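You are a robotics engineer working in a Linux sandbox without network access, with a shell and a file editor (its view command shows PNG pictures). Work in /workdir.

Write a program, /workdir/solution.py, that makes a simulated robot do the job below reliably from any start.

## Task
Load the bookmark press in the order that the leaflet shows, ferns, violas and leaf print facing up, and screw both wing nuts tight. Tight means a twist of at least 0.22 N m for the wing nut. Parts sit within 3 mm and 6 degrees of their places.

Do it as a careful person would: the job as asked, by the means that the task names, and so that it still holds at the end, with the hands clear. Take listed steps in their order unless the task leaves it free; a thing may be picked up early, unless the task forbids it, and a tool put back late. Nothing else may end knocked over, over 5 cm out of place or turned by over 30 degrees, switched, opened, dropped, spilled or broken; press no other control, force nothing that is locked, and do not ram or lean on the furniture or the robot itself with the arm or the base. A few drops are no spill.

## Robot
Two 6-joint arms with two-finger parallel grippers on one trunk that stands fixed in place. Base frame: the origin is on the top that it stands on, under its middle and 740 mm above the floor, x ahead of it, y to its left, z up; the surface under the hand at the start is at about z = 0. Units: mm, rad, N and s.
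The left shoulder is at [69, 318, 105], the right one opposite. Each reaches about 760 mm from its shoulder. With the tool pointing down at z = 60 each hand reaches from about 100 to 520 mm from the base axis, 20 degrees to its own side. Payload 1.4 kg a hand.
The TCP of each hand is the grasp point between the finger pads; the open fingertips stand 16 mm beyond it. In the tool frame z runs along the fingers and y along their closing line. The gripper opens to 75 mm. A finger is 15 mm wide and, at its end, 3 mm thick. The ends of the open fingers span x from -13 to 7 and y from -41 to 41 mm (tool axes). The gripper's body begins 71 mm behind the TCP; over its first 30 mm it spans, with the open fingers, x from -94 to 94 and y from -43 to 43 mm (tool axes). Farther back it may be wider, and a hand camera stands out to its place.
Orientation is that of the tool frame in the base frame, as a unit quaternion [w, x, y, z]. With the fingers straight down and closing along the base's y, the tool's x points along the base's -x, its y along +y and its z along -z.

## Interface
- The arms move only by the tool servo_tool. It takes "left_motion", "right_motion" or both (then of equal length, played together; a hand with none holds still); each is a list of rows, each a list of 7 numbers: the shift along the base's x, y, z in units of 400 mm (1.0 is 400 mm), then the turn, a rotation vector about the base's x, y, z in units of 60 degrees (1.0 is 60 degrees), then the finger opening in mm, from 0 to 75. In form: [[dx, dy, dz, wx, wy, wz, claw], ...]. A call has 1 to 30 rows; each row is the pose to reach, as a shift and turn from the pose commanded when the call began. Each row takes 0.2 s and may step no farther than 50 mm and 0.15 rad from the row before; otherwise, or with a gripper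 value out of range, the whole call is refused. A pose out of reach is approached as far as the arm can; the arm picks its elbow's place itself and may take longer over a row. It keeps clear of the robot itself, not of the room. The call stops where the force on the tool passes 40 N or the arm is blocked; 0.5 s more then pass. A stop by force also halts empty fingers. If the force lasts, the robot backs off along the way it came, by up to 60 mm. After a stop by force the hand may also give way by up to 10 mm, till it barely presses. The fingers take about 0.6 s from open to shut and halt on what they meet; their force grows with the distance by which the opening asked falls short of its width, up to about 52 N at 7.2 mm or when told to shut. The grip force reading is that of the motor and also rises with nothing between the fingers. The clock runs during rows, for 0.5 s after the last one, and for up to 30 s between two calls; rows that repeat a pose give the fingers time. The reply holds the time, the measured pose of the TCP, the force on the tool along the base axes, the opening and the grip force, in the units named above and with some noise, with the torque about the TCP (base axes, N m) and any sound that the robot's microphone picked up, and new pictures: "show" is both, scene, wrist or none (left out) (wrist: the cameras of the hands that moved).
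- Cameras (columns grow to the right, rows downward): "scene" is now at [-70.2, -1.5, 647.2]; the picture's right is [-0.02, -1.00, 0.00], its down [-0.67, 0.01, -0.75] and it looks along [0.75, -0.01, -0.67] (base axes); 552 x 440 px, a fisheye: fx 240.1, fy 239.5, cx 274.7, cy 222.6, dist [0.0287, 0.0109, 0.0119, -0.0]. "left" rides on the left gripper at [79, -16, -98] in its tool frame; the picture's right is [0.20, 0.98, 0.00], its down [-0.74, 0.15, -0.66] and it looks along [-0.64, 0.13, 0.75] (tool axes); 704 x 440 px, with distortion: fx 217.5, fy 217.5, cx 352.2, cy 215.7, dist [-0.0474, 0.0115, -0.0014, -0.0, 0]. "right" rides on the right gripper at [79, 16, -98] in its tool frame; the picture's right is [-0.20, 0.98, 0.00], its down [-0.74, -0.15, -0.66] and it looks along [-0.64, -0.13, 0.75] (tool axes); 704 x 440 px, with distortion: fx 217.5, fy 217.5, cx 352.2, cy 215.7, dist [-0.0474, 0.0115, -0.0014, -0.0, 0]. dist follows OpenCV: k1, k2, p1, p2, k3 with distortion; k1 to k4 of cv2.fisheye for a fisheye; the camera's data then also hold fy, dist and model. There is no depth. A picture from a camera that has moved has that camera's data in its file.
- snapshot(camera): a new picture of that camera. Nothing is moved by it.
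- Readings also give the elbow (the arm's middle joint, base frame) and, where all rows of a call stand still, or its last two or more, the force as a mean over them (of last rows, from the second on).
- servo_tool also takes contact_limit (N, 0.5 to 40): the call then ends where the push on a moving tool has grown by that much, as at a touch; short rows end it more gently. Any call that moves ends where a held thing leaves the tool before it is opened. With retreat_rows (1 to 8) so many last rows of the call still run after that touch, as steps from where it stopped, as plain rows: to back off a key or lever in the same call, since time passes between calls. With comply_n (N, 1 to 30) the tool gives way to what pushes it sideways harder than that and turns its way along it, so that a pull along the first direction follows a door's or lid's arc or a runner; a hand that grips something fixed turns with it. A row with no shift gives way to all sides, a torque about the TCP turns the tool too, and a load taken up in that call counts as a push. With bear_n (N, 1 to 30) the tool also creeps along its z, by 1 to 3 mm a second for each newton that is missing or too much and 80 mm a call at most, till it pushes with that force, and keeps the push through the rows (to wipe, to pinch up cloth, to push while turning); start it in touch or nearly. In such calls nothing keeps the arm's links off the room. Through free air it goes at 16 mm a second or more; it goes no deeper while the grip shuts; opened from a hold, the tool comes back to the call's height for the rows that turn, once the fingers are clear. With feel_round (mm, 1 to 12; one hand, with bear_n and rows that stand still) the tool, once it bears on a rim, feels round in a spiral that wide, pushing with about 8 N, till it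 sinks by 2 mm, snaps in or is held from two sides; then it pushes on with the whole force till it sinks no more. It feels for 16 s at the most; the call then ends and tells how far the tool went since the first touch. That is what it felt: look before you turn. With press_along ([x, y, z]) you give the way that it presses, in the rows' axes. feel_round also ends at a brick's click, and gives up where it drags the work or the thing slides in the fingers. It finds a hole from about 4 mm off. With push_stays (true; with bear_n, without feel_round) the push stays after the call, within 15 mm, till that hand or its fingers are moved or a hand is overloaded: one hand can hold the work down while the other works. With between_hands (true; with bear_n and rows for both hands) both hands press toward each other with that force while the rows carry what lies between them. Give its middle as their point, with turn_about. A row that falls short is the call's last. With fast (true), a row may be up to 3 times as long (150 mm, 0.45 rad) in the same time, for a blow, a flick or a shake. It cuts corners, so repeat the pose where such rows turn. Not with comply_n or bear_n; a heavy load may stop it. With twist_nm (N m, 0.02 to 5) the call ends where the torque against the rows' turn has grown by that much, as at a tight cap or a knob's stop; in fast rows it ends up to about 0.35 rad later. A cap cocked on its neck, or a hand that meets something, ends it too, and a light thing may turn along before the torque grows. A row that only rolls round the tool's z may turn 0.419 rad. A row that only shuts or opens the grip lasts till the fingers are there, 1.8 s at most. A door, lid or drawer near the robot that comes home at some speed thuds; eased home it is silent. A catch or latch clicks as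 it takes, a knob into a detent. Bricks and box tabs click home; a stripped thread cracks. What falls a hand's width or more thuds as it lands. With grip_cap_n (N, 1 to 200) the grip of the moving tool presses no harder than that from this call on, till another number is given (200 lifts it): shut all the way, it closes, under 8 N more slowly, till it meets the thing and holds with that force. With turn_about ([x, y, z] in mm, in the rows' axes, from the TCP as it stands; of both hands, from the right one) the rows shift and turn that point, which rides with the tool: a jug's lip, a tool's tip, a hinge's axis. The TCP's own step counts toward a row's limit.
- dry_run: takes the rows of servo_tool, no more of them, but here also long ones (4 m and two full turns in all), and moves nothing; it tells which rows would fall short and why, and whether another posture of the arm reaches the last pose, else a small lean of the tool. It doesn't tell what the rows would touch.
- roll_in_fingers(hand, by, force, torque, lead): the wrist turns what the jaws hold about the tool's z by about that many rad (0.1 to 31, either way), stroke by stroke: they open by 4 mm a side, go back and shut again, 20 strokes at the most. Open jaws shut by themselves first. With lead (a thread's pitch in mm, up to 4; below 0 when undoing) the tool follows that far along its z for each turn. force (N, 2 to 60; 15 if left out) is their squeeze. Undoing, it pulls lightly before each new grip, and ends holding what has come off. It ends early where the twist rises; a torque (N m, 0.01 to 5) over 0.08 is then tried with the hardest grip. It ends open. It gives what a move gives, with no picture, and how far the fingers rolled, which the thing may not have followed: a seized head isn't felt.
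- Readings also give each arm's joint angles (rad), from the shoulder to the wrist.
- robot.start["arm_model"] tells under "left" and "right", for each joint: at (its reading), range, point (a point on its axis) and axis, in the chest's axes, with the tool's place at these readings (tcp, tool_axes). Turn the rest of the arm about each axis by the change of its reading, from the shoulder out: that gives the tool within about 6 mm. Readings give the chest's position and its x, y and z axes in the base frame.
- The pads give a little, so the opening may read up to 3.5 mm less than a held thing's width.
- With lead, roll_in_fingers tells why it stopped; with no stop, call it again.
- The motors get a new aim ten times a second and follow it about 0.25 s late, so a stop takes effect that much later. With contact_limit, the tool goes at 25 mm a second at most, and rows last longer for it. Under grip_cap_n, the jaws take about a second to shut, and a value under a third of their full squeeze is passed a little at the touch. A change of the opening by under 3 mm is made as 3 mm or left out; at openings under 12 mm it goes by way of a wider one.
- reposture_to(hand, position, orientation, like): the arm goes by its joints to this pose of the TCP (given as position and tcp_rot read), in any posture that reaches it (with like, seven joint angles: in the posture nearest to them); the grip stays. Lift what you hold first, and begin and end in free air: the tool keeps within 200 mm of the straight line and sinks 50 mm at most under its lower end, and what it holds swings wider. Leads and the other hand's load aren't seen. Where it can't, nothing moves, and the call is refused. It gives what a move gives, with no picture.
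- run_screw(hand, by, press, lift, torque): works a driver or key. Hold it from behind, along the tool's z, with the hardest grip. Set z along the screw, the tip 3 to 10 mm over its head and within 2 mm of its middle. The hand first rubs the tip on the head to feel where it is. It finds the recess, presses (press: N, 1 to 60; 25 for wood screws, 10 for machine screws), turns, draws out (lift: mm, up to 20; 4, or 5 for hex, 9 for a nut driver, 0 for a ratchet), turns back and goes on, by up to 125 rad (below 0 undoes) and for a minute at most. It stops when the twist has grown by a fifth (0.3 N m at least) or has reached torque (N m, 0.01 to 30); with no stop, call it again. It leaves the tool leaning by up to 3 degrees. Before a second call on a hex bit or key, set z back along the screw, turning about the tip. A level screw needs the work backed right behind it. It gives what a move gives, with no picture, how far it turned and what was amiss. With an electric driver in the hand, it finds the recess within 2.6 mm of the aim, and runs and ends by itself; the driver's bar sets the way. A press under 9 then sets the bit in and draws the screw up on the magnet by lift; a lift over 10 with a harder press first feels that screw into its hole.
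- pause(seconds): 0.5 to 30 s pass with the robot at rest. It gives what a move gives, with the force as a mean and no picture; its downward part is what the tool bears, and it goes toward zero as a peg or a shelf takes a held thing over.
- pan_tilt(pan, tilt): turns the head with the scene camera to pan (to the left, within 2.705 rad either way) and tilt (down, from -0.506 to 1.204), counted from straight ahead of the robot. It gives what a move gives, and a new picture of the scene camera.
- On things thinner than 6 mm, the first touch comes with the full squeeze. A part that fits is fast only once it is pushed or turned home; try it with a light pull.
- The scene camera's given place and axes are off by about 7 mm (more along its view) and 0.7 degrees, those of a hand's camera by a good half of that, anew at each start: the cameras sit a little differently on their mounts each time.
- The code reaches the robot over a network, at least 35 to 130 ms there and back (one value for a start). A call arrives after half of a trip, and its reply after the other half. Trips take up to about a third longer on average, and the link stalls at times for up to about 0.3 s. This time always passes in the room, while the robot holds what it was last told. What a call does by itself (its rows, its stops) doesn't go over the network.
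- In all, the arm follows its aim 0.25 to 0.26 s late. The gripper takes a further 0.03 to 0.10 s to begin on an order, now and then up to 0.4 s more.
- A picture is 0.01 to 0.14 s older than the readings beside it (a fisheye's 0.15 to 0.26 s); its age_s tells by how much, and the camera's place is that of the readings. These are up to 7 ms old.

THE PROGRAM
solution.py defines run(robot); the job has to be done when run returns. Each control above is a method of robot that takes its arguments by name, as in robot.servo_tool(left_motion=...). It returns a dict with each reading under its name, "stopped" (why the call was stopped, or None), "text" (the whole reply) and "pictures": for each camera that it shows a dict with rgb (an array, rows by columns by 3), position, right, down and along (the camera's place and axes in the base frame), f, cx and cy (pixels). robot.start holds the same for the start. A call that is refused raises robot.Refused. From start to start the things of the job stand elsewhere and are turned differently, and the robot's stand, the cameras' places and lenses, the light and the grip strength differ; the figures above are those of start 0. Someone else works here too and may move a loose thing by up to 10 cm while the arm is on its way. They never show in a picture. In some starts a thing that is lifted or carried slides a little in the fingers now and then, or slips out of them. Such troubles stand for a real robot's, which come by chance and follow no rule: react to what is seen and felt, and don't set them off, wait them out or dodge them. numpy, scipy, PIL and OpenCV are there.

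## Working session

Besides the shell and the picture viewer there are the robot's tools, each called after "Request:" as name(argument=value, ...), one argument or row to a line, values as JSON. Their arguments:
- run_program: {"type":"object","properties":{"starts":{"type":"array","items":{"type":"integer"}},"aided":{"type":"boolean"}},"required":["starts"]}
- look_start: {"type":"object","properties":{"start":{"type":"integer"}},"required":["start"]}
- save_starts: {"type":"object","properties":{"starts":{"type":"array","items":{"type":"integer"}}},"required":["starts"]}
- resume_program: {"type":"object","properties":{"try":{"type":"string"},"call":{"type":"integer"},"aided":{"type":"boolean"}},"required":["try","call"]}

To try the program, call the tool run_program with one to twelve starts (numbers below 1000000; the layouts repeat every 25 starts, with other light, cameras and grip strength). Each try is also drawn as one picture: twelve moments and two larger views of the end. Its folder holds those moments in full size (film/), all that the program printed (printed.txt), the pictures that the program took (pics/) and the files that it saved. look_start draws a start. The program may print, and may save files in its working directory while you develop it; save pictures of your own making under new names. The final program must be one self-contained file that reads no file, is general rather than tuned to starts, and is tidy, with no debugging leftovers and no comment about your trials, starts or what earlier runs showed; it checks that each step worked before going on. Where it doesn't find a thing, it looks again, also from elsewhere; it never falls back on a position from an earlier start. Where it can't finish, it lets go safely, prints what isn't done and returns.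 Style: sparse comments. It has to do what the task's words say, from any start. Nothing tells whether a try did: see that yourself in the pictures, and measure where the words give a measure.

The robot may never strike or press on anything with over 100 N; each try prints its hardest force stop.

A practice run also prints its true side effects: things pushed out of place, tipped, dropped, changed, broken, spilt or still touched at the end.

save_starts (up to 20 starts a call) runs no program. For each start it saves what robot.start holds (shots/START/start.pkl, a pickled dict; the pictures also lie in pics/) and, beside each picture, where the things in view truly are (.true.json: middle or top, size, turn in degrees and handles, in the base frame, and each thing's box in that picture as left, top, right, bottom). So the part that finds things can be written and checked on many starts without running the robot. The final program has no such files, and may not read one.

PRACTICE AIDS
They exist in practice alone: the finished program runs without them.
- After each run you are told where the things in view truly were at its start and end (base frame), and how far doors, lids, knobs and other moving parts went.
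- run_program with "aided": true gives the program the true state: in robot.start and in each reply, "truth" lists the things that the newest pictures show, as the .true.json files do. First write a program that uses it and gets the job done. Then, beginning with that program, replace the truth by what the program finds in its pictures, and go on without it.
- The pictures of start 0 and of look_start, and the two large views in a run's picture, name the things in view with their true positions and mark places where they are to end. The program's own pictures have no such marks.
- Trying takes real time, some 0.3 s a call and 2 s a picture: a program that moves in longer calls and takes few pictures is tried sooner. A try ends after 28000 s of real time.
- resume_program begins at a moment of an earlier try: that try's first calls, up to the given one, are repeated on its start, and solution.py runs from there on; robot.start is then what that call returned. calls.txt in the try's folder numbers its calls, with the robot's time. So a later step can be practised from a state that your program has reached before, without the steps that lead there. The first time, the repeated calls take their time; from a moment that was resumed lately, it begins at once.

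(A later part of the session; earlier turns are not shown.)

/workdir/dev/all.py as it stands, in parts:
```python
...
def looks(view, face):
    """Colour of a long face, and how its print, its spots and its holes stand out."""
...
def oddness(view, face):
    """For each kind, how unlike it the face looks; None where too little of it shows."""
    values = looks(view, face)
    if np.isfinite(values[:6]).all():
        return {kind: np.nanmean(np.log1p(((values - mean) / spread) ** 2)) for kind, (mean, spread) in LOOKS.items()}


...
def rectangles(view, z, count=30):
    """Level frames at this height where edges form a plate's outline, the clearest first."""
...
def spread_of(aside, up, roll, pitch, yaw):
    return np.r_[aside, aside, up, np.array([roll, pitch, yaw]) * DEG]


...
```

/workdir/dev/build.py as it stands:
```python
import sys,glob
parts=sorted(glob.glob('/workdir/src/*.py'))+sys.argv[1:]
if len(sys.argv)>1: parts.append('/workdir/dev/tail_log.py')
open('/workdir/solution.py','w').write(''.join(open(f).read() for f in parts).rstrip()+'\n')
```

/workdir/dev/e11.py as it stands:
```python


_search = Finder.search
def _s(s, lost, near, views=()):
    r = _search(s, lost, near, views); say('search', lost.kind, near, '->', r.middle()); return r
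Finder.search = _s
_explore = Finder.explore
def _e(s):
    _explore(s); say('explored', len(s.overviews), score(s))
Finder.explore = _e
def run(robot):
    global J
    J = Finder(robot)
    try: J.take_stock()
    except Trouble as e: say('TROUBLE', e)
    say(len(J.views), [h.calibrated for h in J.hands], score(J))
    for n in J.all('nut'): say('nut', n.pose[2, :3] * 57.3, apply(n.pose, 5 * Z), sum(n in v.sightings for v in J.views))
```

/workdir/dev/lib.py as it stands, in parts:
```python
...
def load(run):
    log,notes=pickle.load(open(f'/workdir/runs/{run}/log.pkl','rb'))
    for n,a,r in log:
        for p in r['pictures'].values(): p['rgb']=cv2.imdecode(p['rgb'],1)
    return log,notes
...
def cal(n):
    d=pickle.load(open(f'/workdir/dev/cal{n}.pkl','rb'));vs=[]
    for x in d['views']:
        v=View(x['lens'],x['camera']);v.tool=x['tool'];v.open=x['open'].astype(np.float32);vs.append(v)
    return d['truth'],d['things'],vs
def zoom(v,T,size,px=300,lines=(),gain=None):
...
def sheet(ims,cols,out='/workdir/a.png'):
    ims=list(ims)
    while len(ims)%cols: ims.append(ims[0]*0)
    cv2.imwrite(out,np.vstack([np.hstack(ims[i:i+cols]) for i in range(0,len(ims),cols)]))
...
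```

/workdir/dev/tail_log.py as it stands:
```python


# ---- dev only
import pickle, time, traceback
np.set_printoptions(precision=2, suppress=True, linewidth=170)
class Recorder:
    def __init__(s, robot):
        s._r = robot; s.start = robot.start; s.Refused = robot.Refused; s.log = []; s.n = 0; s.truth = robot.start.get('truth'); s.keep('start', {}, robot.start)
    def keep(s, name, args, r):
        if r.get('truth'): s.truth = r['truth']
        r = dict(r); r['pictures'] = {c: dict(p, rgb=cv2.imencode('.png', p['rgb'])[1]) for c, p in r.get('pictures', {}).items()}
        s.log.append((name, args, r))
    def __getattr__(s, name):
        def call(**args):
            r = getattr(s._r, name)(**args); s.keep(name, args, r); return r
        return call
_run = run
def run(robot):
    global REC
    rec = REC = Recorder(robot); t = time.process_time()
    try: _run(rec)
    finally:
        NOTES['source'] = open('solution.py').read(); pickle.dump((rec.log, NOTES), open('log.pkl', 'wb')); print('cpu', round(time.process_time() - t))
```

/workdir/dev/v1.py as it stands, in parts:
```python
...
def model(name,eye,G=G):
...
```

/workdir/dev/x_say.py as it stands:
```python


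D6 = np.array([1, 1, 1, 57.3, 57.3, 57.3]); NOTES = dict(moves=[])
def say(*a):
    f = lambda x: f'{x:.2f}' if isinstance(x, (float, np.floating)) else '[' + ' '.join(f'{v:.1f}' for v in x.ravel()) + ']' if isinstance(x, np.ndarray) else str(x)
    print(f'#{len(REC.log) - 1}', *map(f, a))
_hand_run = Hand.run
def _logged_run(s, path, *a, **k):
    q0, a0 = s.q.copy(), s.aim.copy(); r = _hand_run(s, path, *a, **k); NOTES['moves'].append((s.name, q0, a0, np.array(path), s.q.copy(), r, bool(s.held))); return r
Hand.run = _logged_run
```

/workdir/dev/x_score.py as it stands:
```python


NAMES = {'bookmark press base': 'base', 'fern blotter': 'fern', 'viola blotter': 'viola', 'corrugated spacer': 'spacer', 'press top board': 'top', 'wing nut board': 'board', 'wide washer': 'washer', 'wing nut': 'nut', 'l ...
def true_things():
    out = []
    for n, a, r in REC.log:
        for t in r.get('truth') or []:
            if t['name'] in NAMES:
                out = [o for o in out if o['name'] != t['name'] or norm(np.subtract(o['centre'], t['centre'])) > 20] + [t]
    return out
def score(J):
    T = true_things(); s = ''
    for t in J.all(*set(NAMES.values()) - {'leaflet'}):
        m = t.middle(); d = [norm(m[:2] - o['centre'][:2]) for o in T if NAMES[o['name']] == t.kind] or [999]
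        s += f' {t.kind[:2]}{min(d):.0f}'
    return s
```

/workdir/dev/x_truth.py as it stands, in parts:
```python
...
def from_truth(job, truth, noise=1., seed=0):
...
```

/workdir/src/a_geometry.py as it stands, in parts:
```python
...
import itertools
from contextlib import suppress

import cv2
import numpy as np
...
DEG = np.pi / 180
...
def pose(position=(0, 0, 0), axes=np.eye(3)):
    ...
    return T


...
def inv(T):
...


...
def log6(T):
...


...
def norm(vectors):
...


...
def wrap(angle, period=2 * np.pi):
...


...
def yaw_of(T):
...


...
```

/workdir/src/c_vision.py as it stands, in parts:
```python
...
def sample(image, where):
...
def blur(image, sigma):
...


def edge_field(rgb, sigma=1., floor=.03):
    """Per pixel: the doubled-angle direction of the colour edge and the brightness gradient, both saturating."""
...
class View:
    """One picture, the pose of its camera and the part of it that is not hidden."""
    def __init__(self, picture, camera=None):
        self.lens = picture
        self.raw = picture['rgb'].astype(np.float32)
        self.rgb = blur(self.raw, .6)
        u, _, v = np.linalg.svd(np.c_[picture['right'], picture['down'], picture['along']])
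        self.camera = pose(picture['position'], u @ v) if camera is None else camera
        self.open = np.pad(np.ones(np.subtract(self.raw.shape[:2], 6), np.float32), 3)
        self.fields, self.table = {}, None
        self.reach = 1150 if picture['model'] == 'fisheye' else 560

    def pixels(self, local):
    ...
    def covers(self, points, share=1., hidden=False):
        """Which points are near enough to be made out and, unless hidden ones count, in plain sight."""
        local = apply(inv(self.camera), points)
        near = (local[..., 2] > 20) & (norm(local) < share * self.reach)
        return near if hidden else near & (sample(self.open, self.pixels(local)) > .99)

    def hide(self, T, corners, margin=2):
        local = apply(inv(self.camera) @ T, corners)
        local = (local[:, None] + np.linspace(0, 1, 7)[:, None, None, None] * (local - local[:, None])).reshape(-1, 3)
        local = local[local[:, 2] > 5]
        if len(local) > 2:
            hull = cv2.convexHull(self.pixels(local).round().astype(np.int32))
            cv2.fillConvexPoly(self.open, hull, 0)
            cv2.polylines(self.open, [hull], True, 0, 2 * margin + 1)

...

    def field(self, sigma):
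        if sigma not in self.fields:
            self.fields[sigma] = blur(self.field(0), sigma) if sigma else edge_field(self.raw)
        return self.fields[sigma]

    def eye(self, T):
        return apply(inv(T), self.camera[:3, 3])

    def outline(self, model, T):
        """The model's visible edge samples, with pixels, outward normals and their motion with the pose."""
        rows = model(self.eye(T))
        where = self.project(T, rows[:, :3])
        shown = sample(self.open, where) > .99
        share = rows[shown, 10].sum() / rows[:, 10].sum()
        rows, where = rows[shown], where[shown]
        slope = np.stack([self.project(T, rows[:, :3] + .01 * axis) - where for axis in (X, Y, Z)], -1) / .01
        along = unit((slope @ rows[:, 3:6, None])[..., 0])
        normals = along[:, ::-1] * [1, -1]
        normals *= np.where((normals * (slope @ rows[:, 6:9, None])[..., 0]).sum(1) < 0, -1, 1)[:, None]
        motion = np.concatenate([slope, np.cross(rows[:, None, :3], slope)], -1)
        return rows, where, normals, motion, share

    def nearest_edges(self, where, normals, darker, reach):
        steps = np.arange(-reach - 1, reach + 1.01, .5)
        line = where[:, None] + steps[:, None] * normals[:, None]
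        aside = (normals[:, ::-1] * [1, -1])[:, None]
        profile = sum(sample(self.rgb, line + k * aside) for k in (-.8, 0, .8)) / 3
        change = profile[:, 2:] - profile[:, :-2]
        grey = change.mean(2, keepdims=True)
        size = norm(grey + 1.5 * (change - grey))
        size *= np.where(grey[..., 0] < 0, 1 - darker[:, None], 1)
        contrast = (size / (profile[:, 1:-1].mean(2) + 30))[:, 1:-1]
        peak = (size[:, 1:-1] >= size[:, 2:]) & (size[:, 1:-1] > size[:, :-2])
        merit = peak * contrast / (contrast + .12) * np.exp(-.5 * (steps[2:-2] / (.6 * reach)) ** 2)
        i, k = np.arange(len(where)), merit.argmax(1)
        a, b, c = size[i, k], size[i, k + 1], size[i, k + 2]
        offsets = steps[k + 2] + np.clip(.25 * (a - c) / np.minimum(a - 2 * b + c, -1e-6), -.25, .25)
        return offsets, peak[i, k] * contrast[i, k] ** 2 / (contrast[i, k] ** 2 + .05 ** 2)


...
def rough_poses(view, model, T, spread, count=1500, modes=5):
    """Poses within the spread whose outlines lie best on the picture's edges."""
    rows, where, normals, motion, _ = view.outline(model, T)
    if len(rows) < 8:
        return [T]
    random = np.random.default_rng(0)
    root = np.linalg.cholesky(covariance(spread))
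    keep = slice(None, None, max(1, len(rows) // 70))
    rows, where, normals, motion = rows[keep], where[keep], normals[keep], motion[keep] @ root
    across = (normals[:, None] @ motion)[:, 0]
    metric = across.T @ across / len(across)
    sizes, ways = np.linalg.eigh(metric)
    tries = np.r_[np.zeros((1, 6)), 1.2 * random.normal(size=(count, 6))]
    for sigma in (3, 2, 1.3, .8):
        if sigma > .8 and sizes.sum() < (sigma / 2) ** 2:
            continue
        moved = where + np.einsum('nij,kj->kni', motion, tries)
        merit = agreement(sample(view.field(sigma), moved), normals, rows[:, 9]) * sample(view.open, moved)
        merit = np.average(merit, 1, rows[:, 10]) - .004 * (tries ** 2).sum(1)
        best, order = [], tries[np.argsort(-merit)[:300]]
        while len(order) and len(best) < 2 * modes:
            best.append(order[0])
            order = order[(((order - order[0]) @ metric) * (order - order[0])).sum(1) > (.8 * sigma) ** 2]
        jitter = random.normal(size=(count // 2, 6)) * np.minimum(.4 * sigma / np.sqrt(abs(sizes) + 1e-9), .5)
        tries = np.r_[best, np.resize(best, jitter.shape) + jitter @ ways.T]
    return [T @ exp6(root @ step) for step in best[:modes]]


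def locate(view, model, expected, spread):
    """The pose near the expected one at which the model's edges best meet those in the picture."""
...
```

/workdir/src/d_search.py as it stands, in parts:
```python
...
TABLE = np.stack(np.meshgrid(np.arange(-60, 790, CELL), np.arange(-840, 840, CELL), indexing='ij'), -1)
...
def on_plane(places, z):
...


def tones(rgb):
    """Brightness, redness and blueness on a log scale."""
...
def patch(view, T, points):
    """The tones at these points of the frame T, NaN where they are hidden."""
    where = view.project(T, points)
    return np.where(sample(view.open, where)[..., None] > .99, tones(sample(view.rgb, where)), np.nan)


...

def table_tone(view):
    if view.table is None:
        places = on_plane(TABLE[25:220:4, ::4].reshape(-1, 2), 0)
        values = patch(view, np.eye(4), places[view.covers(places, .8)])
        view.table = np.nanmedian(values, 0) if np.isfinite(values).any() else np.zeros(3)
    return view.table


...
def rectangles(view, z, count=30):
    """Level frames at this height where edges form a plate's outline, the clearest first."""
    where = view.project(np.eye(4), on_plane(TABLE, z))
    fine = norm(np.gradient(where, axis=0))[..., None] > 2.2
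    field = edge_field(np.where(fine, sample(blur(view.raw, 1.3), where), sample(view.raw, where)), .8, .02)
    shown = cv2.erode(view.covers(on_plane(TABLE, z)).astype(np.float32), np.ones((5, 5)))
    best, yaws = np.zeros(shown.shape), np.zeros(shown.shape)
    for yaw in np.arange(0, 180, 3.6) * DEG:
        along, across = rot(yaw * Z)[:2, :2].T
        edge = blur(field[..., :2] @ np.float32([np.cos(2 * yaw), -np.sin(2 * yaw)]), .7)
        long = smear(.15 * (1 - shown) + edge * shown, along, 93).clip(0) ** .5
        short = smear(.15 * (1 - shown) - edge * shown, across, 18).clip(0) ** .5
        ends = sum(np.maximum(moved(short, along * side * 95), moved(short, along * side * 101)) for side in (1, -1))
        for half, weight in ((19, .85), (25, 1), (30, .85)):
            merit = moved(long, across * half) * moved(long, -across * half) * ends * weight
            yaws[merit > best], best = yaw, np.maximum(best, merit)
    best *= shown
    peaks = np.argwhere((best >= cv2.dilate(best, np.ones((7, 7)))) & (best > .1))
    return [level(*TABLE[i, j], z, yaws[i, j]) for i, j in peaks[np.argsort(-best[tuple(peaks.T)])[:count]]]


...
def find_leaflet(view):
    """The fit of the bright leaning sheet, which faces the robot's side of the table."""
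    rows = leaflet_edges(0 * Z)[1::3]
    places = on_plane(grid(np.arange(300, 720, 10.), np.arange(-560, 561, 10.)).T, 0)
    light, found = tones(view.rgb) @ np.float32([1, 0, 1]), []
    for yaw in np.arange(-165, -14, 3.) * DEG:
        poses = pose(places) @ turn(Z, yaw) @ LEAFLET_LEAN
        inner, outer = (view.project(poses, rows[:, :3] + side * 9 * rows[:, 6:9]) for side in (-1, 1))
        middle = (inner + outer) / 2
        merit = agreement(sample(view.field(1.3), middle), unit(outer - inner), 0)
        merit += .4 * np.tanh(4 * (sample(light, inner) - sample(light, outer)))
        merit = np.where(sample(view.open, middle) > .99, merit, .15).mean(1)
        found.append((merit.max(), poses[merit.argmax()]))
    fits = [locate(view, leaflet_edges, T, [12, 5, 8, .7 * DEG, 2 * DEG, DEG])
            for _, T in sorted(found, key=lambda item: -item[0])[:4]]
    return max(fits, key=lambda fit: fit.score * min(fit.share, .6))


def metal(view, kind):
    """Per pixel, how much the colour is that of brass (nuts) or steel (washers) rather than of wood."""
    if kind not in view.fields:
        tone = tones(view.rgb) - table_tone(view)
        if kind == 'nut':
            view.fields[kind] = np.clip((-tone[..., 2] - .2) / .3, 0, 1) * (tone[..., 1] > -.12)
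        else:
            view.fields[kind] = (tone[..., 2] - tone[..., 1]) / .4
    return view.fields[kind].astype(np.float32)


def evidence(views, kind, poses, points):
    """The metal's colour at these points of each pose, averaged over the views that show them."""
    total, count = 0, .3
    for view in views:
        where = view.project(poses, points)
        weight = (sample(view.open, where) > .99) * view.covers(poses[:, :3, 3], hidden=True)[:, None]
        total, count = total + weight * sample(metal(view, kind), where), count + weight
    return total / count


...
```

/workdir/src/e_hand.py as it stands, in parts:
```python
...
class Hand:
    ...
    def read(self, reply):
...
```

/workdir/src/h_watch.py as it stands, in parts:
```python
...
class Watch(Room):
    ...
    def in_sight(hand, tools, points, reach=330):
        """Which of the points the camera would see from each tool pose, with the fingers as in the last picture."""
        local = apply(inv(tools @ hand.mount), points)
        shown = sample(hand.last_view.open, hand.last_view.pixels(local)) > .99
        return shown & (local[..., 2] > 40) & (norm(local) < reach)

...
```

Request:
run_program(
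  starts=[0,1,10,12],
  aided=true,
)

```text
start 0: the program ran to its end; ended at 141 s after 61 calls; force stops 0; side effects: none; picture: runs/022_start0/film.png
truly, at the start (base frame, mm): bookmark press base middle [309.0, 313.0, 29.0], turned 97.0 degrees; fern blotter middle [498.0, 478.0, 18.0], turned -34.0 degrees; corrugated spacer middle [228.0, 100.0, 18.0], turned -48.0 degrees; viola blotter middle [453.0, 412.0, 18.0], turned -34.0 degrees; corrugated spacer middle [543.0, 545.0, 18.0], turned -34.0 degrees; press top board middle [168.0, 47.0, 22.0], turned -48.0 degrees; wide washer middle [397.0, 204.0, 19.0], turned -133.0 degrees; wing nut middle [388.0, 46.0, 9.0], turned 154.0 degrees; wing nut middle [542.0, 180.0, 9.0], turned 72.0 degrees; yard pilea middle [199.0, -475.0, 98.0], turned 153.0 degrees; blotter rest middle [498.0, 478.0, 8.0], turned -124.0 degrees; leaflet middle [587.0, -29.0, 133.0], turned -131.0 degrees; press board rest middle [198.0, 74.0, 8.0], turned -138.0 degrees
truly, at the end (base frame, mm): bookmark press base middle [309.0, 313.0, 29.0], turned 97.0 degrees; fern blotter middle [498.0, 478.0, 18.0], turned -34.0 degrees; corrugated spacer middle [228.0, 100.0, 18.0], turned -48.0 degrees; viola blotter middle [453.0, 412.0, 18.0], turned -34.0 degrees; corrugated spacer middle [543.0, 545.0, 18.0], turned -34.0 degrees; press top board middle [168.0, 47.0, 22.0], turned -48.0 degrees; wide washer middle [397.0, 204.0, 19.0], turned -133.0 degrees; wide washer middle [367.0, 172.0, 19.0], turned -133.0 degrees; wing nut middle [388.0, 46.0, 9.0], turned 154.0 degrees; wing nut middle [542.0, 180.0, 9.0], turned 72.0 degrees; leaflet middle [587.0, -29.0, 133.0], turned -131.0 degrees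; wing nut board middle [382.0, 188.0, 10.0], turned -133.0 degrees; press board rest middle [198.0, 74.0, 8.0], turned -138.0 degrees; yard pilea middle [199.0, -475.0, 98.0], turned 153.0 degrees; blotter rest middle [498.0, 478.0, 8.0], turned -124.0 degrees
#24 explored 6  sp8 ba5 vi12 fe11 bo12 to10
#53 search spacer [343.7 263.0 20.8] -> [555.7 548.1 19.0]
#57 search nut [358.7 252.6 16.1] -> [555.3 183.0 8.4]
#61 search nut [359.3 251.9 16.0] -> [401.6 45.3 8.4]
#61 16 [True, False]  sp14 ba13 vi14 fe13 bo14 to14 sp13 wa13 wa14 nu14 nu14
#61 nut [-0.0 57.3 -0.8] [551.9 184.0 8.4] 4
#61 nut [2.0 57.3 1.2] [399.9 41.9 8.4] 2
cpu 45

start 1: the program ran to its end; ended at 106 s after 46 calls; force stops 0; side effects: none; picture: runs/022_start1/film.png
truly, at the start (base frame, mm): bookmark press base middle [277.0, 88.0, 29.0], turned -87.0 degrees; fern blotter middle [329.0, 334.0, 18.0], turned 7.0 degrees; corrugated spacer middle [353.0, -92.0, 18.0], turned -18.0 degrees; viola blotter middle [340.0, 255.0, 18.0], turned 7.0 degrees; corrugated spacer middle [319.0, 413.0, 18.0], turned 7.0 degrees; press top board middle [394.0, -236.0, 9.0], turned -134.0 degrees; wide washer middle [380.0, 101.0, 19.0], turned -89.0 degrees; wide washer middle [381.0, 57.0, 19.0], turned -89.0 degrees; wing nut middle [205.0, 136.0, 9.0], turned -60.0 degrees; wing nut middle [199.0, -1.0, 9.0], turned -70.0 degrees; blotter rest middle [329.0, 334.0, 8.0], turned -83.0 degrees; press board rest middle [341.0, -130.0, 8.0], turned -108.0 degrees; wing nut board middle [381.0, 79.0, 10.0], turned -89.0 degrees; leaflet middle [624.0, 72.0, 133.0], turned -94.0 degrees; yard pilea middle [677.0, -495.0, 98.0], turned -162.0 degrees
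truly, at the end (base frame, mm): bookmark press base middle [277.0, 88.0, 29.0], turned -87.0 degrees; fern blotter middle [329.0, 334.0, 18.0], turned 7.0 degrees; corrugated spacer middle [353.0, -92.0, 18.0], turned -18.0 degrees; viola blotter middle [340.0, 255.0, 18.0], turned 7.0 degrees; corrugated spacer middle [319.0, 413.0, 18.0], turned 7.0 degrees; press top board middle [394.0, -236.0, 9.0], turned -134.0 degrees; wide washer middle [380.0, 101.0, 19.0], turned -89.0 degrees; wide washer middle [381.0, 57.0, 19.0], turned -89.0 degrees; wing nut middle [205.0, 136.0, 9.0], turned -60.0 degrees; wing nut middle [199.0, -1.0, 9.0], turned -70.0 degrees; wing nut board middle [381.0, 79.0, 10.0], turned -89.0 degrees; press board rest middle [341.0, -130.0, 8.0], turned -108.0 degrees; blotter rest middle [329.0, 334.0, 8.0], turned -83.0 degrees; leaflet middle [624.0, 72.0, 133.0], turned -94.0 degrees
#10 explored 3  vi6 fe4 bo6 ba4 sp4 sp4 to5
#37 search board [335.9 80.0 9.4] -> [382.7 77.3 9.6]
#42 search nut [330.9 82.5 16.0] -> [202.9 -1.0 8.4]
#46 search nut [331.3 82.4 16.0] -> [209.0 136.0 8.6]
#46 17 [True, False]  vi3 fe3 ba3 sp3 sp3 to3 bo3 wa3 wa4 nu4 nu4
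#46 nut [-0.5 57.3 -0.1] [206.4 0.0 8.6] 4
#46 nut [-0.4 57.3 1.0] [212.3 137.9 8.5] 2
cpu 33

start 10: the program did not end by itself; ended at 563 s after 254 calls; force stops 0; side effects: none; picture: runs/022_start10/film.png
truly, at the start (base frame, mm): bookmark press base middle [295.0, -263.0, 29.0], turned -90.0 degrees; fern blotter middle [352.0, -21.0, 18.0], turned -3.0 degrees; corrugated spacer middle [194.0, -470.0, 18.0], turned 23.0 degrees; viola blotter middle [348.0, -101.0, 18.0], turned -3.0 degrees; corrugated spacer middle [356.0, 59.0, 18.0], turned -3.0 degrees; press top board middle [318.0, -542.0, 16.0], turned 38.0 degrees; wide washer middle [397.0, -321.0, 19.0], turned -91.0 degrees; wide washer middle [397.0, -365.0, 19.0], turned -91.0 degrees; wing nut middle [414.0, -245.0, 15.0], turned -114.0 degrees; wing nut board middle [397.0, -343.0, 10.0], turned -91.0 degrees; leaflet middle [635.0, -288.0, 133.0], turned -88.0 degrees; yard pothos middle [687.0, 305.0, 87.0], turned -95.0 degrees; blotter rest middle [352.0, -21.0, 8.0], turned -93.0 degrees; press board rest middle [210.0, -507.0, 8.0], turned -67.0 degrees
truly, at the end (base frame, mm): bookmark press base middle [295.0, -263.0, 29.0], turned -90.0 degrees; fern blotter middle [352.0, -21.0, 18.0], turned -3.0 degrees; corrugated spacer middle [194.0, -470.0, 18.0], turned 23.0 degrees; viola blotter middle [348.0, -101.0, 18.0], turned -3.0 degrees; corrugated spacer middle [356.0, 59.0, 18.0], turned -3.0 degrees; press top board middle [318.0, -542.0, 16.0], turned 38.0 degrees; wide washer middle [397.0, -321.0, 19.0], turned -91.0 degrees; wide washer middle [397.0, -365.0, 19.0], turned -91.0 degrees; wing nut middle [197.0, -369.0, 9.0], turned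 -95.0 degrees; wing nut middle [414.0, -245.0, 15.0], turned -114.0 degrees; blotter rest middle [352.0, -21.0, 8.0], turned -93.0 degrees; wing nut board middle [397.0, -343.0, 10.0], turned -91.0 degrees; press board rest middle [210.0, -507.0, 8.0], turned -67.0 degrees; leaflet middle [635.0, -288.0, 133.0], turned -88.0 degrees; yard pothos middle [696.0, 314.0, 87.0], turned -119.0 degrees
#25 explored 6  fe11 vi12 sp14 bo42 ba11 sp236

start 12: the program ran to its end; ended at 161 s after 71 calls; force stops 0; side effects: none; picture: runs/022_start12/film.png
truly, at the start (base frame, mm): bookmark press base middle [317.0, 257.0, 29.0], turned -138.0 degrees; fern blotter middle [486.0, 491.0, 18.0], turned -62.0 degrees; corrugated spacer middle [204.0, 130.0, 18.0], turned -39.0 degrees; viola blotter middle [415.0, 454.0, 18.0], turned -62.0 degrees; corrugated spacer middle [556.0, 529.0, 18.0], turned -62.0 degrees; press top board middle [176.0, -17.0, 15.0], turned -51.0 degrees; wide washer middle [381.0, 211.0, 19.0], turned -138.0 degrees; wide washer middle [348.0, 181.0, 19.0], turned -138.0 degrees; wing nut middle [476.0, 206.0, 9.0], turned -7.0 degrees; wing nut middle [233.0, 326.0, 9.0], turned -157.0 degrees; wing nut board middle [365.0, 196.0, 10.0], turned -138.0 degrees; blotter rest middle [486.0, 491.0, 8.0], turned -152.0 degrees; leaflet middle [551.0, 33.0, 133.0], turned -140.0 degrees; press board rest middle [179.0, 99.0, 8.0], turned -129.0 degrees; yard pilea middle [164.0, -440.0, 98.0], turned 153.0 degrees
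truly, at the end (base frame, mm): bookmark press base middle [317.0, 257.0, 29.0], turned -138.0 degrees; fern blotter middle [486.0, 491.0, 18.0], turned -62.0 degrees; corrugated spacer middle [204.0, 130.0, 18.0], turned -39.0 degrees; viola blotter middle [415.0, 454.0, 18.0], turned -62.0 degrees; corrugated spacer middle [556.0, 529.0, 18.0], turned -62.0 degrees; press top board middle [176.0, -17.0, 15.0], turned -51.0 degrees; wide washer middle [381.0, 211.0, 19.0], turned -138.0 degrees; wide washer middle [348.0, 181.0, 19.0], turned -138.0 degrees; wing nut middle [476.0, 206.0, 9.0], turned -7.0 degrees; wing nut middle [233.0, 326.0, 9.0], turned -157.0 degrees; wing nut board middle [365.0, 196.0, 10.0], turned -138.0 degrees; press board rest middle [179.0, 99.0, 8.0], turned -129.0 degrees; yard pilea middle [164.0, -440.0, 98.0], turned 153.0 degrees; blotter rest middle [486.0, 491.0, 8.0], turned -152.0 degrees; leaflet middle [551.0, 33.0, 133.0], turned -140.0 degrees
#24 explored 6  sp6 fe8 vi3 ba4 bo5 sp12
#71 TROUBLE a top cannot be found
#71 17 [True, False]  sp5 fe4 vi4 ba5 bo5 sp5
cpu 56
```

```bash
cd /workdir && tail -20 runs/022_start10/printed.txt; ls runs/022_start10 runs/022_start10/pics | head -40; ls runs/022_start12/pics
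```

```text
#25 explored 6  fe11 vi12 sp14 bo42 ba11 sp236
runs/022_start10:
calls.txt
film
film.png
pics
printed.txt
solution.py

runs/022_start10/pics:
000_left.json
000_left.png
000_right.json
000_right.png
000_scene.json
000_scene.png
001_scene.json
001_scene.png
002_scene.json
002_scene.png
006_scene.json
006_scene.png
007_scene.json
007_scene.png
011_scene.json
011_scene.png
012_scene.json
012_scene.png
016_scene.json
016_scene.png
017_scene.json
017_scene.png
022_scene.json
022_scene.png
023_scene.json
023_scene.png
027_scene.json
027_scene.png
028_scene.json
028_scene.png
032_right.json
000_left.json
000_left.png
000_right.json
000_right.png
000_scene.json
000_scene.png
001_scene.json
001_scene.png
002_scene.json
002_scene.png
006_scene.json
006_scene.png
007_scene.json
007_scene.png
011_scene.json
011_scene.png
012_scene.json
012_scene.png
016_scene.json
016_scene.png
017_scene.json
017_scene.png
021_scene.json
021_scene.png
022_scene.json
022_scene.png
026_scene.json
026_scene.png
027_scene.json
027_scene.png
031_left.json
031_left.png
034_left.json
034_left.png
036_left.json
036_left.png
039_left.json
039_left.png
041_left.json
041_left.png
044_left.json
044_left.png
046_left.json
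046_left.png
049_left.json
049_left.png
051_left.json
051_left.png
054_left.json
054_left.png
056_left.json
056_left.png
060_scene.json
060_scene.png
061_scene.json
061_scene.png
063_left.json
063_left.png
066_left.json
066_left.png
068_left.json
068_left.png
072_scene.json
072_scene.png
073_scene.json
073_scene.png
075_left.json
075_left.png
078_left.json
078_left.png
080_left.json
080_left.png
084_scene.json
084_scene.png
085_scene.json
085_scene.png
087_left.json
087_left.png
```

View /workdir/runs/022_start10/film.png

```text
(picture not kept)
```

```bash
cd /workdir && python3 - <<'EOF'
import re
p='/workdir/src/c_vision.py';s=open(p).read()
s=s.replace("""        self.raw = picture['rgb'].astype(np.float32)
        self.rgb = blur(self.raw, .6)
""","")
s=s.replace("""        self.open = np.pad(np.ones(np.subtract(self.raw.shape[:2], 6), np.float32), 3)
        self.fields, self.table = {}, None
        self.reach = 1150 if picture['model'] == 'fisheye' else 560
""","""        self.open = np.pad(np.ones(np.subtract(picture['rgb'].shape[:2], 6), np.uint8), 3)
        self.reach = 1150 if picture['model'] == 'fisheye' else 560

    @lru_cache(12)
    def rgb(self, sigma=.6):
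        rgb = self.lens['rgb'].astype(np.float32)
        return blur(rgb, sigma) if sigma else rgb

    @lru_cache(20)
    def field(self, sigma):
        return blur(self.field(0), sigma) if sigma else edge_field(self.rgb(0))

    def shows(self, where):
        return sample(self.open, where) > 0
""")
s=s.replace("""    def field(self, sigma):
        if sigma not in self.fields:
            self.fields[sigma] = blur(self.field(0), sigma) if sigma else edge_field(self.raw)
        return self.fields[sigma]

""","")
s=s.replace("(sample(self.open, self.pixels(local)) > .99)","self.shows(self.pixels(local))").replace("sample(self.open, where) > .99","self.shows(where)").replace("sample(self.rgb, ","sample(self.rgb(), ").replace("* sample(view.open, moved)","* view.shows(moved)").replace("def hide(self, T, corners, margin=2)","def hide(self, T, corners, margin=3)")
open(p,'w').write(s)
p='/workdir/src/d_search.py';s=open(p).read()
s=s.replace("sample(view.open, where)[..., None] > .99","view.shows(where)[..., None]").replace("sample(view.rgb, ","sample(view.rgb(), ").replace("tones(view.rgb)","tones(view.rgb())").replace("sample(blur(view.raw, 1.3), where), sample(view.raw, where)","sample(view.rgb(1.3), where), sample(view.rgb(0), where)").replace("sample(view.open, middle) > .99","view.shows(middle)").replace("(sample(view.open, where) > .99)","view.shows(where)")
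s=s.replace("""def table_tone(view):
    if view.table is None:
        places = on_plane(TABLE[25:220:4, ::4].reshape(-1, 2), 0)
        values = patch(view, np.eye(4), places[view.covers(places, .8)])
        view.table = np.nanmedian(values, 0) if np.isfinite(values).any() else np.zeros(3)
    return view.table
""","""@lru_cache(None)
def table_tone(view):
    places = on_plane(TABLE[25:220:4, ::4].reshape(-1, 2), 0)
    values = patch(view, np.eye(4), places[view.covers(places, .8)])
    return np.median(values, 0) if len(values) else np.zeros(3)
""")
s=s[:s.index("def metal(")]+'''@lru_cache(24)
def metal(view, kind):
    """Per pixel, how much the colour is that of brass (nuts) or steel (washers) rather than of wood."""
    tone = tones(view.rgb()) - table_tone(view).astype(np.float32)
    if kind == 'nut':
        return np.clip((-tone[..., 2] - .2) / .3, 0, 1) * (tone[..., 1] > -.12)
    return (tone[..., 2] - tone[..., 1]) / .4


'''+s[s.index("def evidence("):]
open(p,'w').write(s)
p='/workdir/src/h_watch.py';s=open(p).read()
s=s.replace("sample(hand.last_view.open, hand.last_view.pixels(local)) > .99","hand.last_view.shows(hand.last_view.pixels(local))");open(p,'w').write(s)
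p='/workdir/src/a_geometry.py';s=open(p).read()
s=s.replace("from contextlib import suppress\n","from contextlib import suppress\nfrom functools import lru_cache\n");open(p,'w').write(s)
p='/workdir/dev/lib.py';s=open(p).read()
s=s.replace("v.raw","v.rgb(0)").replace("x['open'].astype(np.float32)","(x['open']>.5).astype(np.uint8)");open(p,'w').write(s)
p='/workdir/dev/tail_log.py';s=open(p).read()
s=s.replace("print('cpu', round(time.process_time() - t))","print('cpu', round(time.process_time() - t), 'MB', __import__('resource').getrusage(0).ru_maxrss // 1024)");open(p,'w').write(s)
EOF
grep -n "\.raw\|\.open\b\|\.fields\|\.table\b" src/*.py; python3 dev/mont.py a.png 3 1.15 runs/022_start12/pics/0{02,07,12,17,22,27}_scene.png
```

```text
src/c_vision.py:41:        self.open = np.pad(np.ones(np.subtract(picture['rgb'].shape[:2], 6), np.uint8), 3)
src/c_vision.py:54:        return sample(self.open, where) > 0
src/c_vision.py:86:            cv2.fillConvexPoly(self.open, hull, 0)
src/c_vision.py:87:            cv2.polylines(self.open, [hull], True, 0, 2 * margin + 1)
src/c_vision.py:95:                cv2.fillConvexPoly(self.open, cv2.convexHull(self.pixels(centre + radius * ways).astype(np.int32)), 0)
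src/e_hand.py:157:        view.open[3:-3, 3:-3] = 1
src/e_hand.py:172:            view.open[3:-3, 3:-3] = 1
```

View /workdir/a.png

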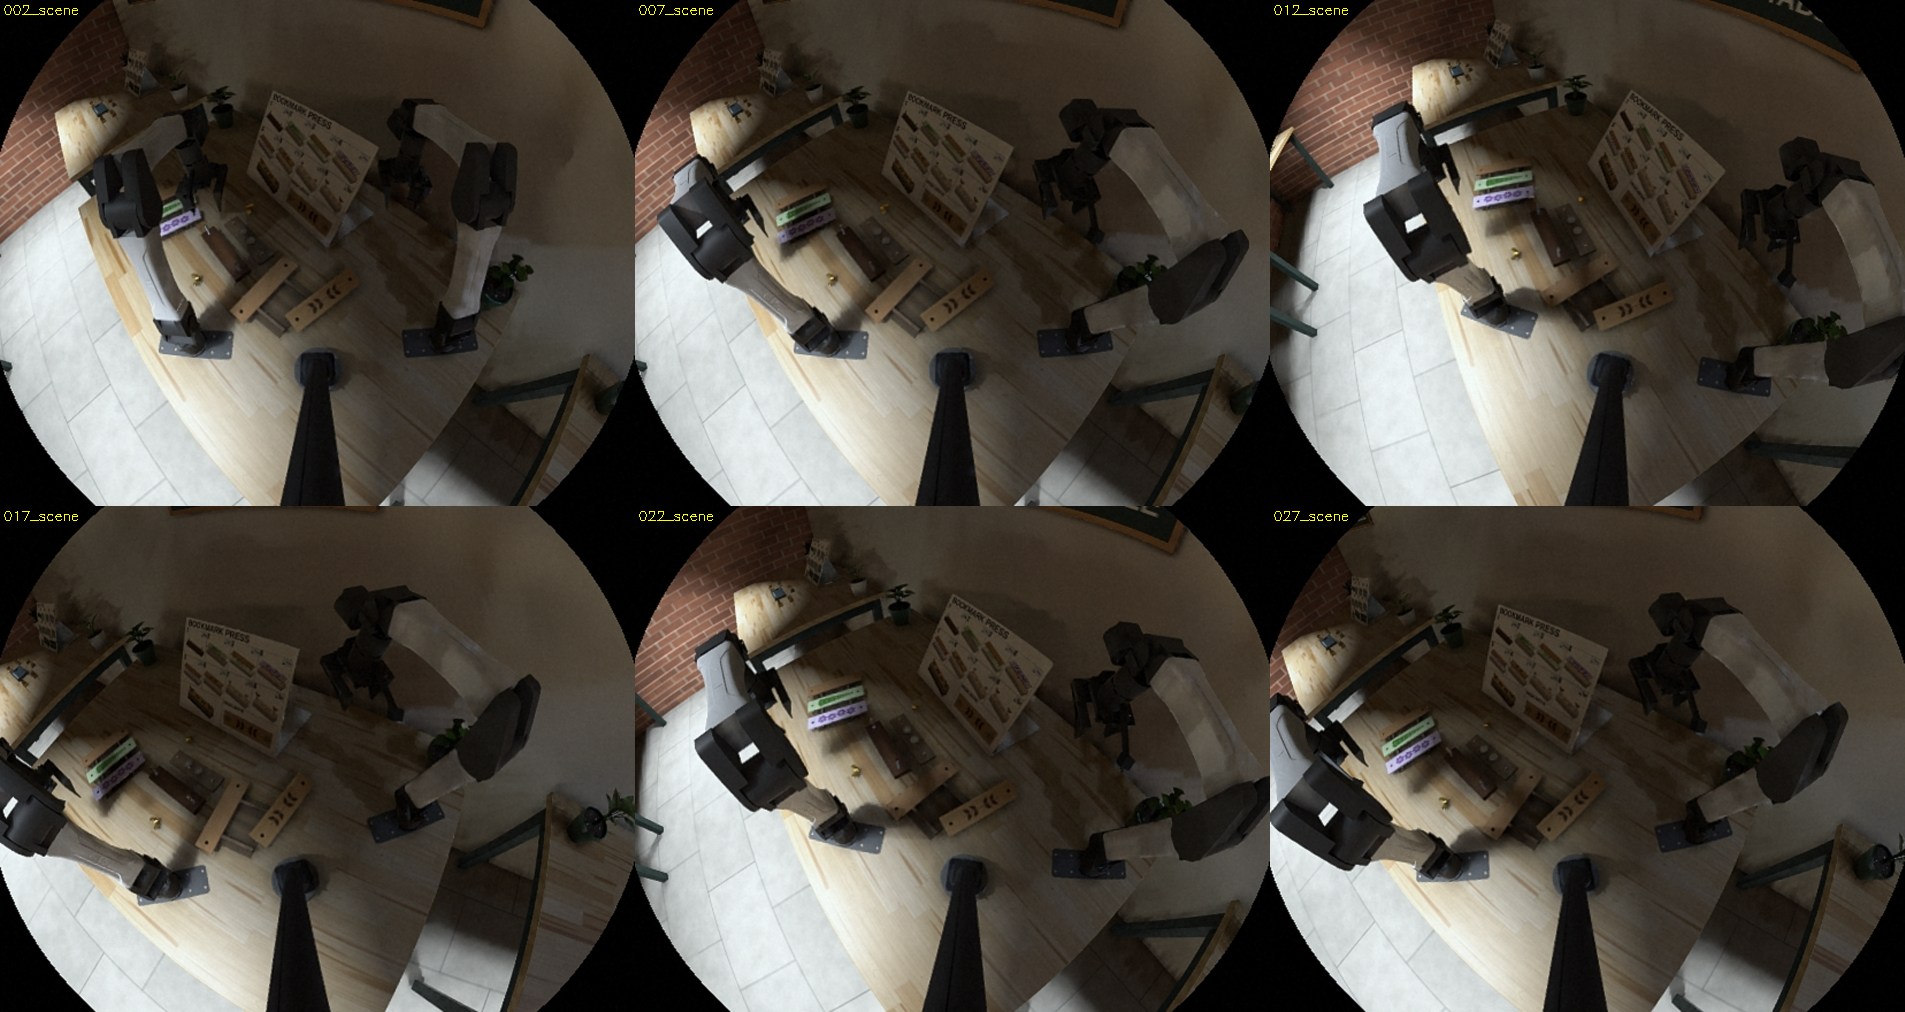

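```bash
cd /workdir && python3 dev/build.py dev/x_say.py dev/x_score.py dev/e11.py && cd dev && cat > w1.py <<'EOF'
from lib import *
exec(open('x_truth.py').read())
log,notes=load('022_start12')
tr={}
for n,a,r in log:
    for t in r.get('truth') or []: tr[t['name']]=t
print(tr['press top board'])
class JJ:
    def __init__(s): s.things=[]
    def add(s,t): s.things.append(t); return t
j=JJ();from_truth(j,list(tr.values()),0);top=[t for t in j.things if t.kind=='top'][0];print(top.pose)
ims=[]
for n,a,r in log:
    if n=='snapshot' and a['camera']=='scene':
        v=View(r['pictures']['scene']);Rs=rectangles(v,16.)
        d=[(k,norm(T[:2,3]-top.pose[:2,3]).round(),(wrap(yaw_of(T)-yaw_of(top.pose),np.pi)/DEG).round(),T) for k,T in enumerate(Rs) if norm(T[:2,3]-top.pose[:2,3])<40]
        f=locate(v,top.model,top.pose,spread_of(10,4,8,4,4))
        print([x[:3] for x in d],round(f.score,2),log6(inv(top.pose)@f.pose)*D6,looks(v,f.pose),{k:round(o,2) for k,o in oddness(v,f.pose).items()})
        for x in d[:1]: print('   ',looks(v,x[3]),{k:round(o,2) for k,o in oddness(v,x[3]).items()})
        ims.append(zoom(v,f.pose,300,400,[top.model(v.eye(f.pose))[:,:3]]))
sheet(ims[:8],4)
EOF
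python3 w1.py
```

```text
{'name': 'press top board', 'centre': [176.0, -17.0, 15.0], 'size': [200.0, 50.0, 12.0], 'yaw': -51.0, 'tilt': 24, 'foot_top_z': [0.0, 31.0]}
[[  0.63   0.71  -0.32 174.1 ]
 [ -0.78   0.57  -0.26 -18.54]
 [ -0.     0.41   0.91  20.48]
 [  0.     0.     0.     1.  ]]
[(4, np.float64(9.0), np.float64(-3.0))] 0.78 [ 5.14  4.83 -1.3  -3.17 -1.06  0.59] [ 0.11  0.11 -0.18 -0.3   0.05 -0.05 -0.32 -0.75] {'fern': np.float64(1.89), 'viola': np.float64(1.54), 'spacer': np.float64(1.25), 'top': np.float64(0.32), 'base': np.float64(1.68), 'board': np.float64(1.8)}
    [ 0.08  0.12 -0.18 -0.26  0.04 -0.04 -0.34 -0.24] {'fern': np.float64(2.01), 'viola': np.float64(1.65), 'spacer': np.float64(1.27), 'top': np.float64(0.48), 'base': np.float64(1.46), 'board': np.float64(1.47)}
[(5, np.float64(9.0), np.float64(-3.0))] 0.78 [ 5.08  4.83 -0.94 -2.77 -1.17  0.51] [ 0.15  0.1  -0.16 -0.3   0.05 -0.05 -0.29 -0.77] {'fern': np.float64(1.86), 'viola': np.float64(1.51), 'spacer': np.float64(1.23), 'top': np.float64(0.25), 'base': np.float64(1.71), 'board': np.float64(1.78)}
    [ 0.12  0.11 -0.16 -0.27  0.04 -0.04 -0.32 -0.2 ] {'fern': np.float64(1.98), 'viola': np.float64(1.62), 'spacer': np.float64(1.26), 'top': np.float64(0.41), 'base': np.float64(1.48), 'board': np.float64(1.42)}
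[(3, np.float64(10.0), np.float64(-3.0))] 0.78 [ 3.01  7.46 -0.86 -2.92 -0.67  0.53] [ 0.16  0.11 -0.16 -0.3   0.05 -0.05 -0.29 -0.79] {'fern': np.float64(1.86), 'viola': np.float64(1.5), 'spacer': np.float64(1.24), 'top': np.float64(0.26), 'base': np.float64(1.71), 'board': np.float64(1.81)}
    [ 0.14  0.11 -0.16 -0.28  0.05 -0.04 -0.32 -0.26] {'fern': np.float64(1.96), 'viola': np.float64(1.58), 'spacer': np.float64(1.27), 'top': np.float64(0.39), 'base': np.float64(1.52), 'board': np.float64(1.49)}
[(4, np.float64(6.0), np.float64(-3.0))] 0.79 [ 5.9   1.9  -0.65 -1.99 -0.51  0.69] [ 0.18  0.1  -0.15 -0.31  0.05 -0.05 -0.28 -0.84] {'fern': np.float64(1.84), 'viola': np.float64(1.49), 'spacer': np.float64(1.26), 'top': np.float64(0.23), 'base': np.float64(1.76), 'board': np.float64(1.82)}
    [ 0.15  0.11 -0.17 -0.27  0.04 -0.03 -0.31 -0.28] {'fern': np.float64(1.97), 'viola': np.float64(1.58), 'spacer': np.float64(1.21), 'top': np.float64(0.43), 'base': np.float64(1.51), 'board': np.float64(1.46)}
[(2, np.float64(9.0), np.float64(-3.0))] 0.78 [ 3.93  6.35 -0.25 -2.3  -0.87  0.57] [ 0.16  0.11 -0.16 -0.3   0.05 -0.05 -0.31 -0.72] {'fern': np.float64(1.86), 'viola': np.float64(1.5), 'spacer': np.float64(1.25), 'top': np.float64(0.27), 'base': np.float64(1.71), 'board': np.float64(1.78)}
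    [ 0.14  0.11 -0.17 -0.27  0.05 -0.04 -0.33 -0.25] {'fern': np.float64(1.98), 'viola': np.float64(1.59), 'spacer': np.float64(1.25), 'top': np.float64(0.44), 'base': np.float64(1.5), 'board': np.float64(1.46)}
[(2, np.float64(9.0), np.float64(-3.0))] 0.78 [ 5.31  3.54 -0.03 -1.6  -0.46  0.54] [ 0.19  0.1  -0.13 -0.3   0.05 -0.04 -0.34 -0.65] {'fern': np.float64(1.82), 'viola': np.float64(1.47), 'spacer': np.float64(1.16), 'top': np.float64(0.22), 'base': np.float64(1.64), 'board': np.float64(1.66)}
    [ 0.16  0.1  -0.14 -0.27  0.04 -0.03 -0.35 -0.2 ] {'fern': np.float64(1.94), 'viola': np.float64(1.57), 'spacer': np.float64(1.19), 'top': np.float64(0.38), 'base': np.float64(1.46), 'board': np.float64(1.36)}
[(3, np.float64(9.0), np.float64(-3.0))] 0.78 [ 4.95  4.9  -0.72 -2.46 -0.6   0.45] [ 0.17  0.11 -0.16 -0.3   0.05 -0.05 -0.32 -0.77] {'fern': np.float64(1.85), 'viola': np.float64(1.5), 'spacer': np.float64(1.24), 'top': np.float64(0.26), 'base': np.float64(1.71), 'board': np.float64(1.79)}
    [ 0.16  0.11 -0.16 -0.28  0.05 -0.04 -0.34 -0.25] {'fern': np.float64(1.95), 'viola': np.float64(1.58), 'spacer': np.float64(1.28), 'top': np.float64(0.38), 'base': np.float64(1.52), 'board': np.float64(1.49)}
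[(3, np.float64(9.0), np.float64(-3.0))] 0.78 [ 5.05  4.94 -0.7  -2.93 -0.81  0.56] [ 0.18  0.11 -0.16 -0.3   0.05 -0.04 -0.31 -0.79] {'fern': np.float64(1.85), 'viola': np.float64(1.5), 'spacer': np.float64(1.21), 'top': np.float64(0.26), 'base': np.float64(1.69), 'board': np.float64(1.78)}
    [ 0.17  0.11 -0.16 -0.28  0.04 -0.04 -0.35 -0.22] {'fern': np.float64(1.95), 'viola': np.float64(1.59), 'spacer': np.float64(1.25), 'top': np.float64(0.41), 'base': np.float64(1.48), 'board': np.float64(1.43)}
[(3, np.float64(9.0), np.float64(-3.0))] 0.79 [ 5.08  4.93 -0.88 -2.65 -0.59  0.51] [ 0.18  0.1  -0.16 -0.3   0.05 -0.04 -0.31 -0.79] {'fern': np.float64(1.87), 'viola': np.float64(1.48), 'spacer': np.float64(1.21), 'top': np.float64(0.28), 'base': np.float64(1.71), 'board': np.float64(1.77)}
    [ 0.16  0.1  -0.16 -0.27  0.05 -0.03 -0.33 -0.24] {'fern': np.float64(1.97), 'viola': np.float64(1.57), 'spacer': np.float64(1.23), 'top': np.float64(0.42), 'base': np.float64(1.51), 'board': np.float64(1.44)}
```

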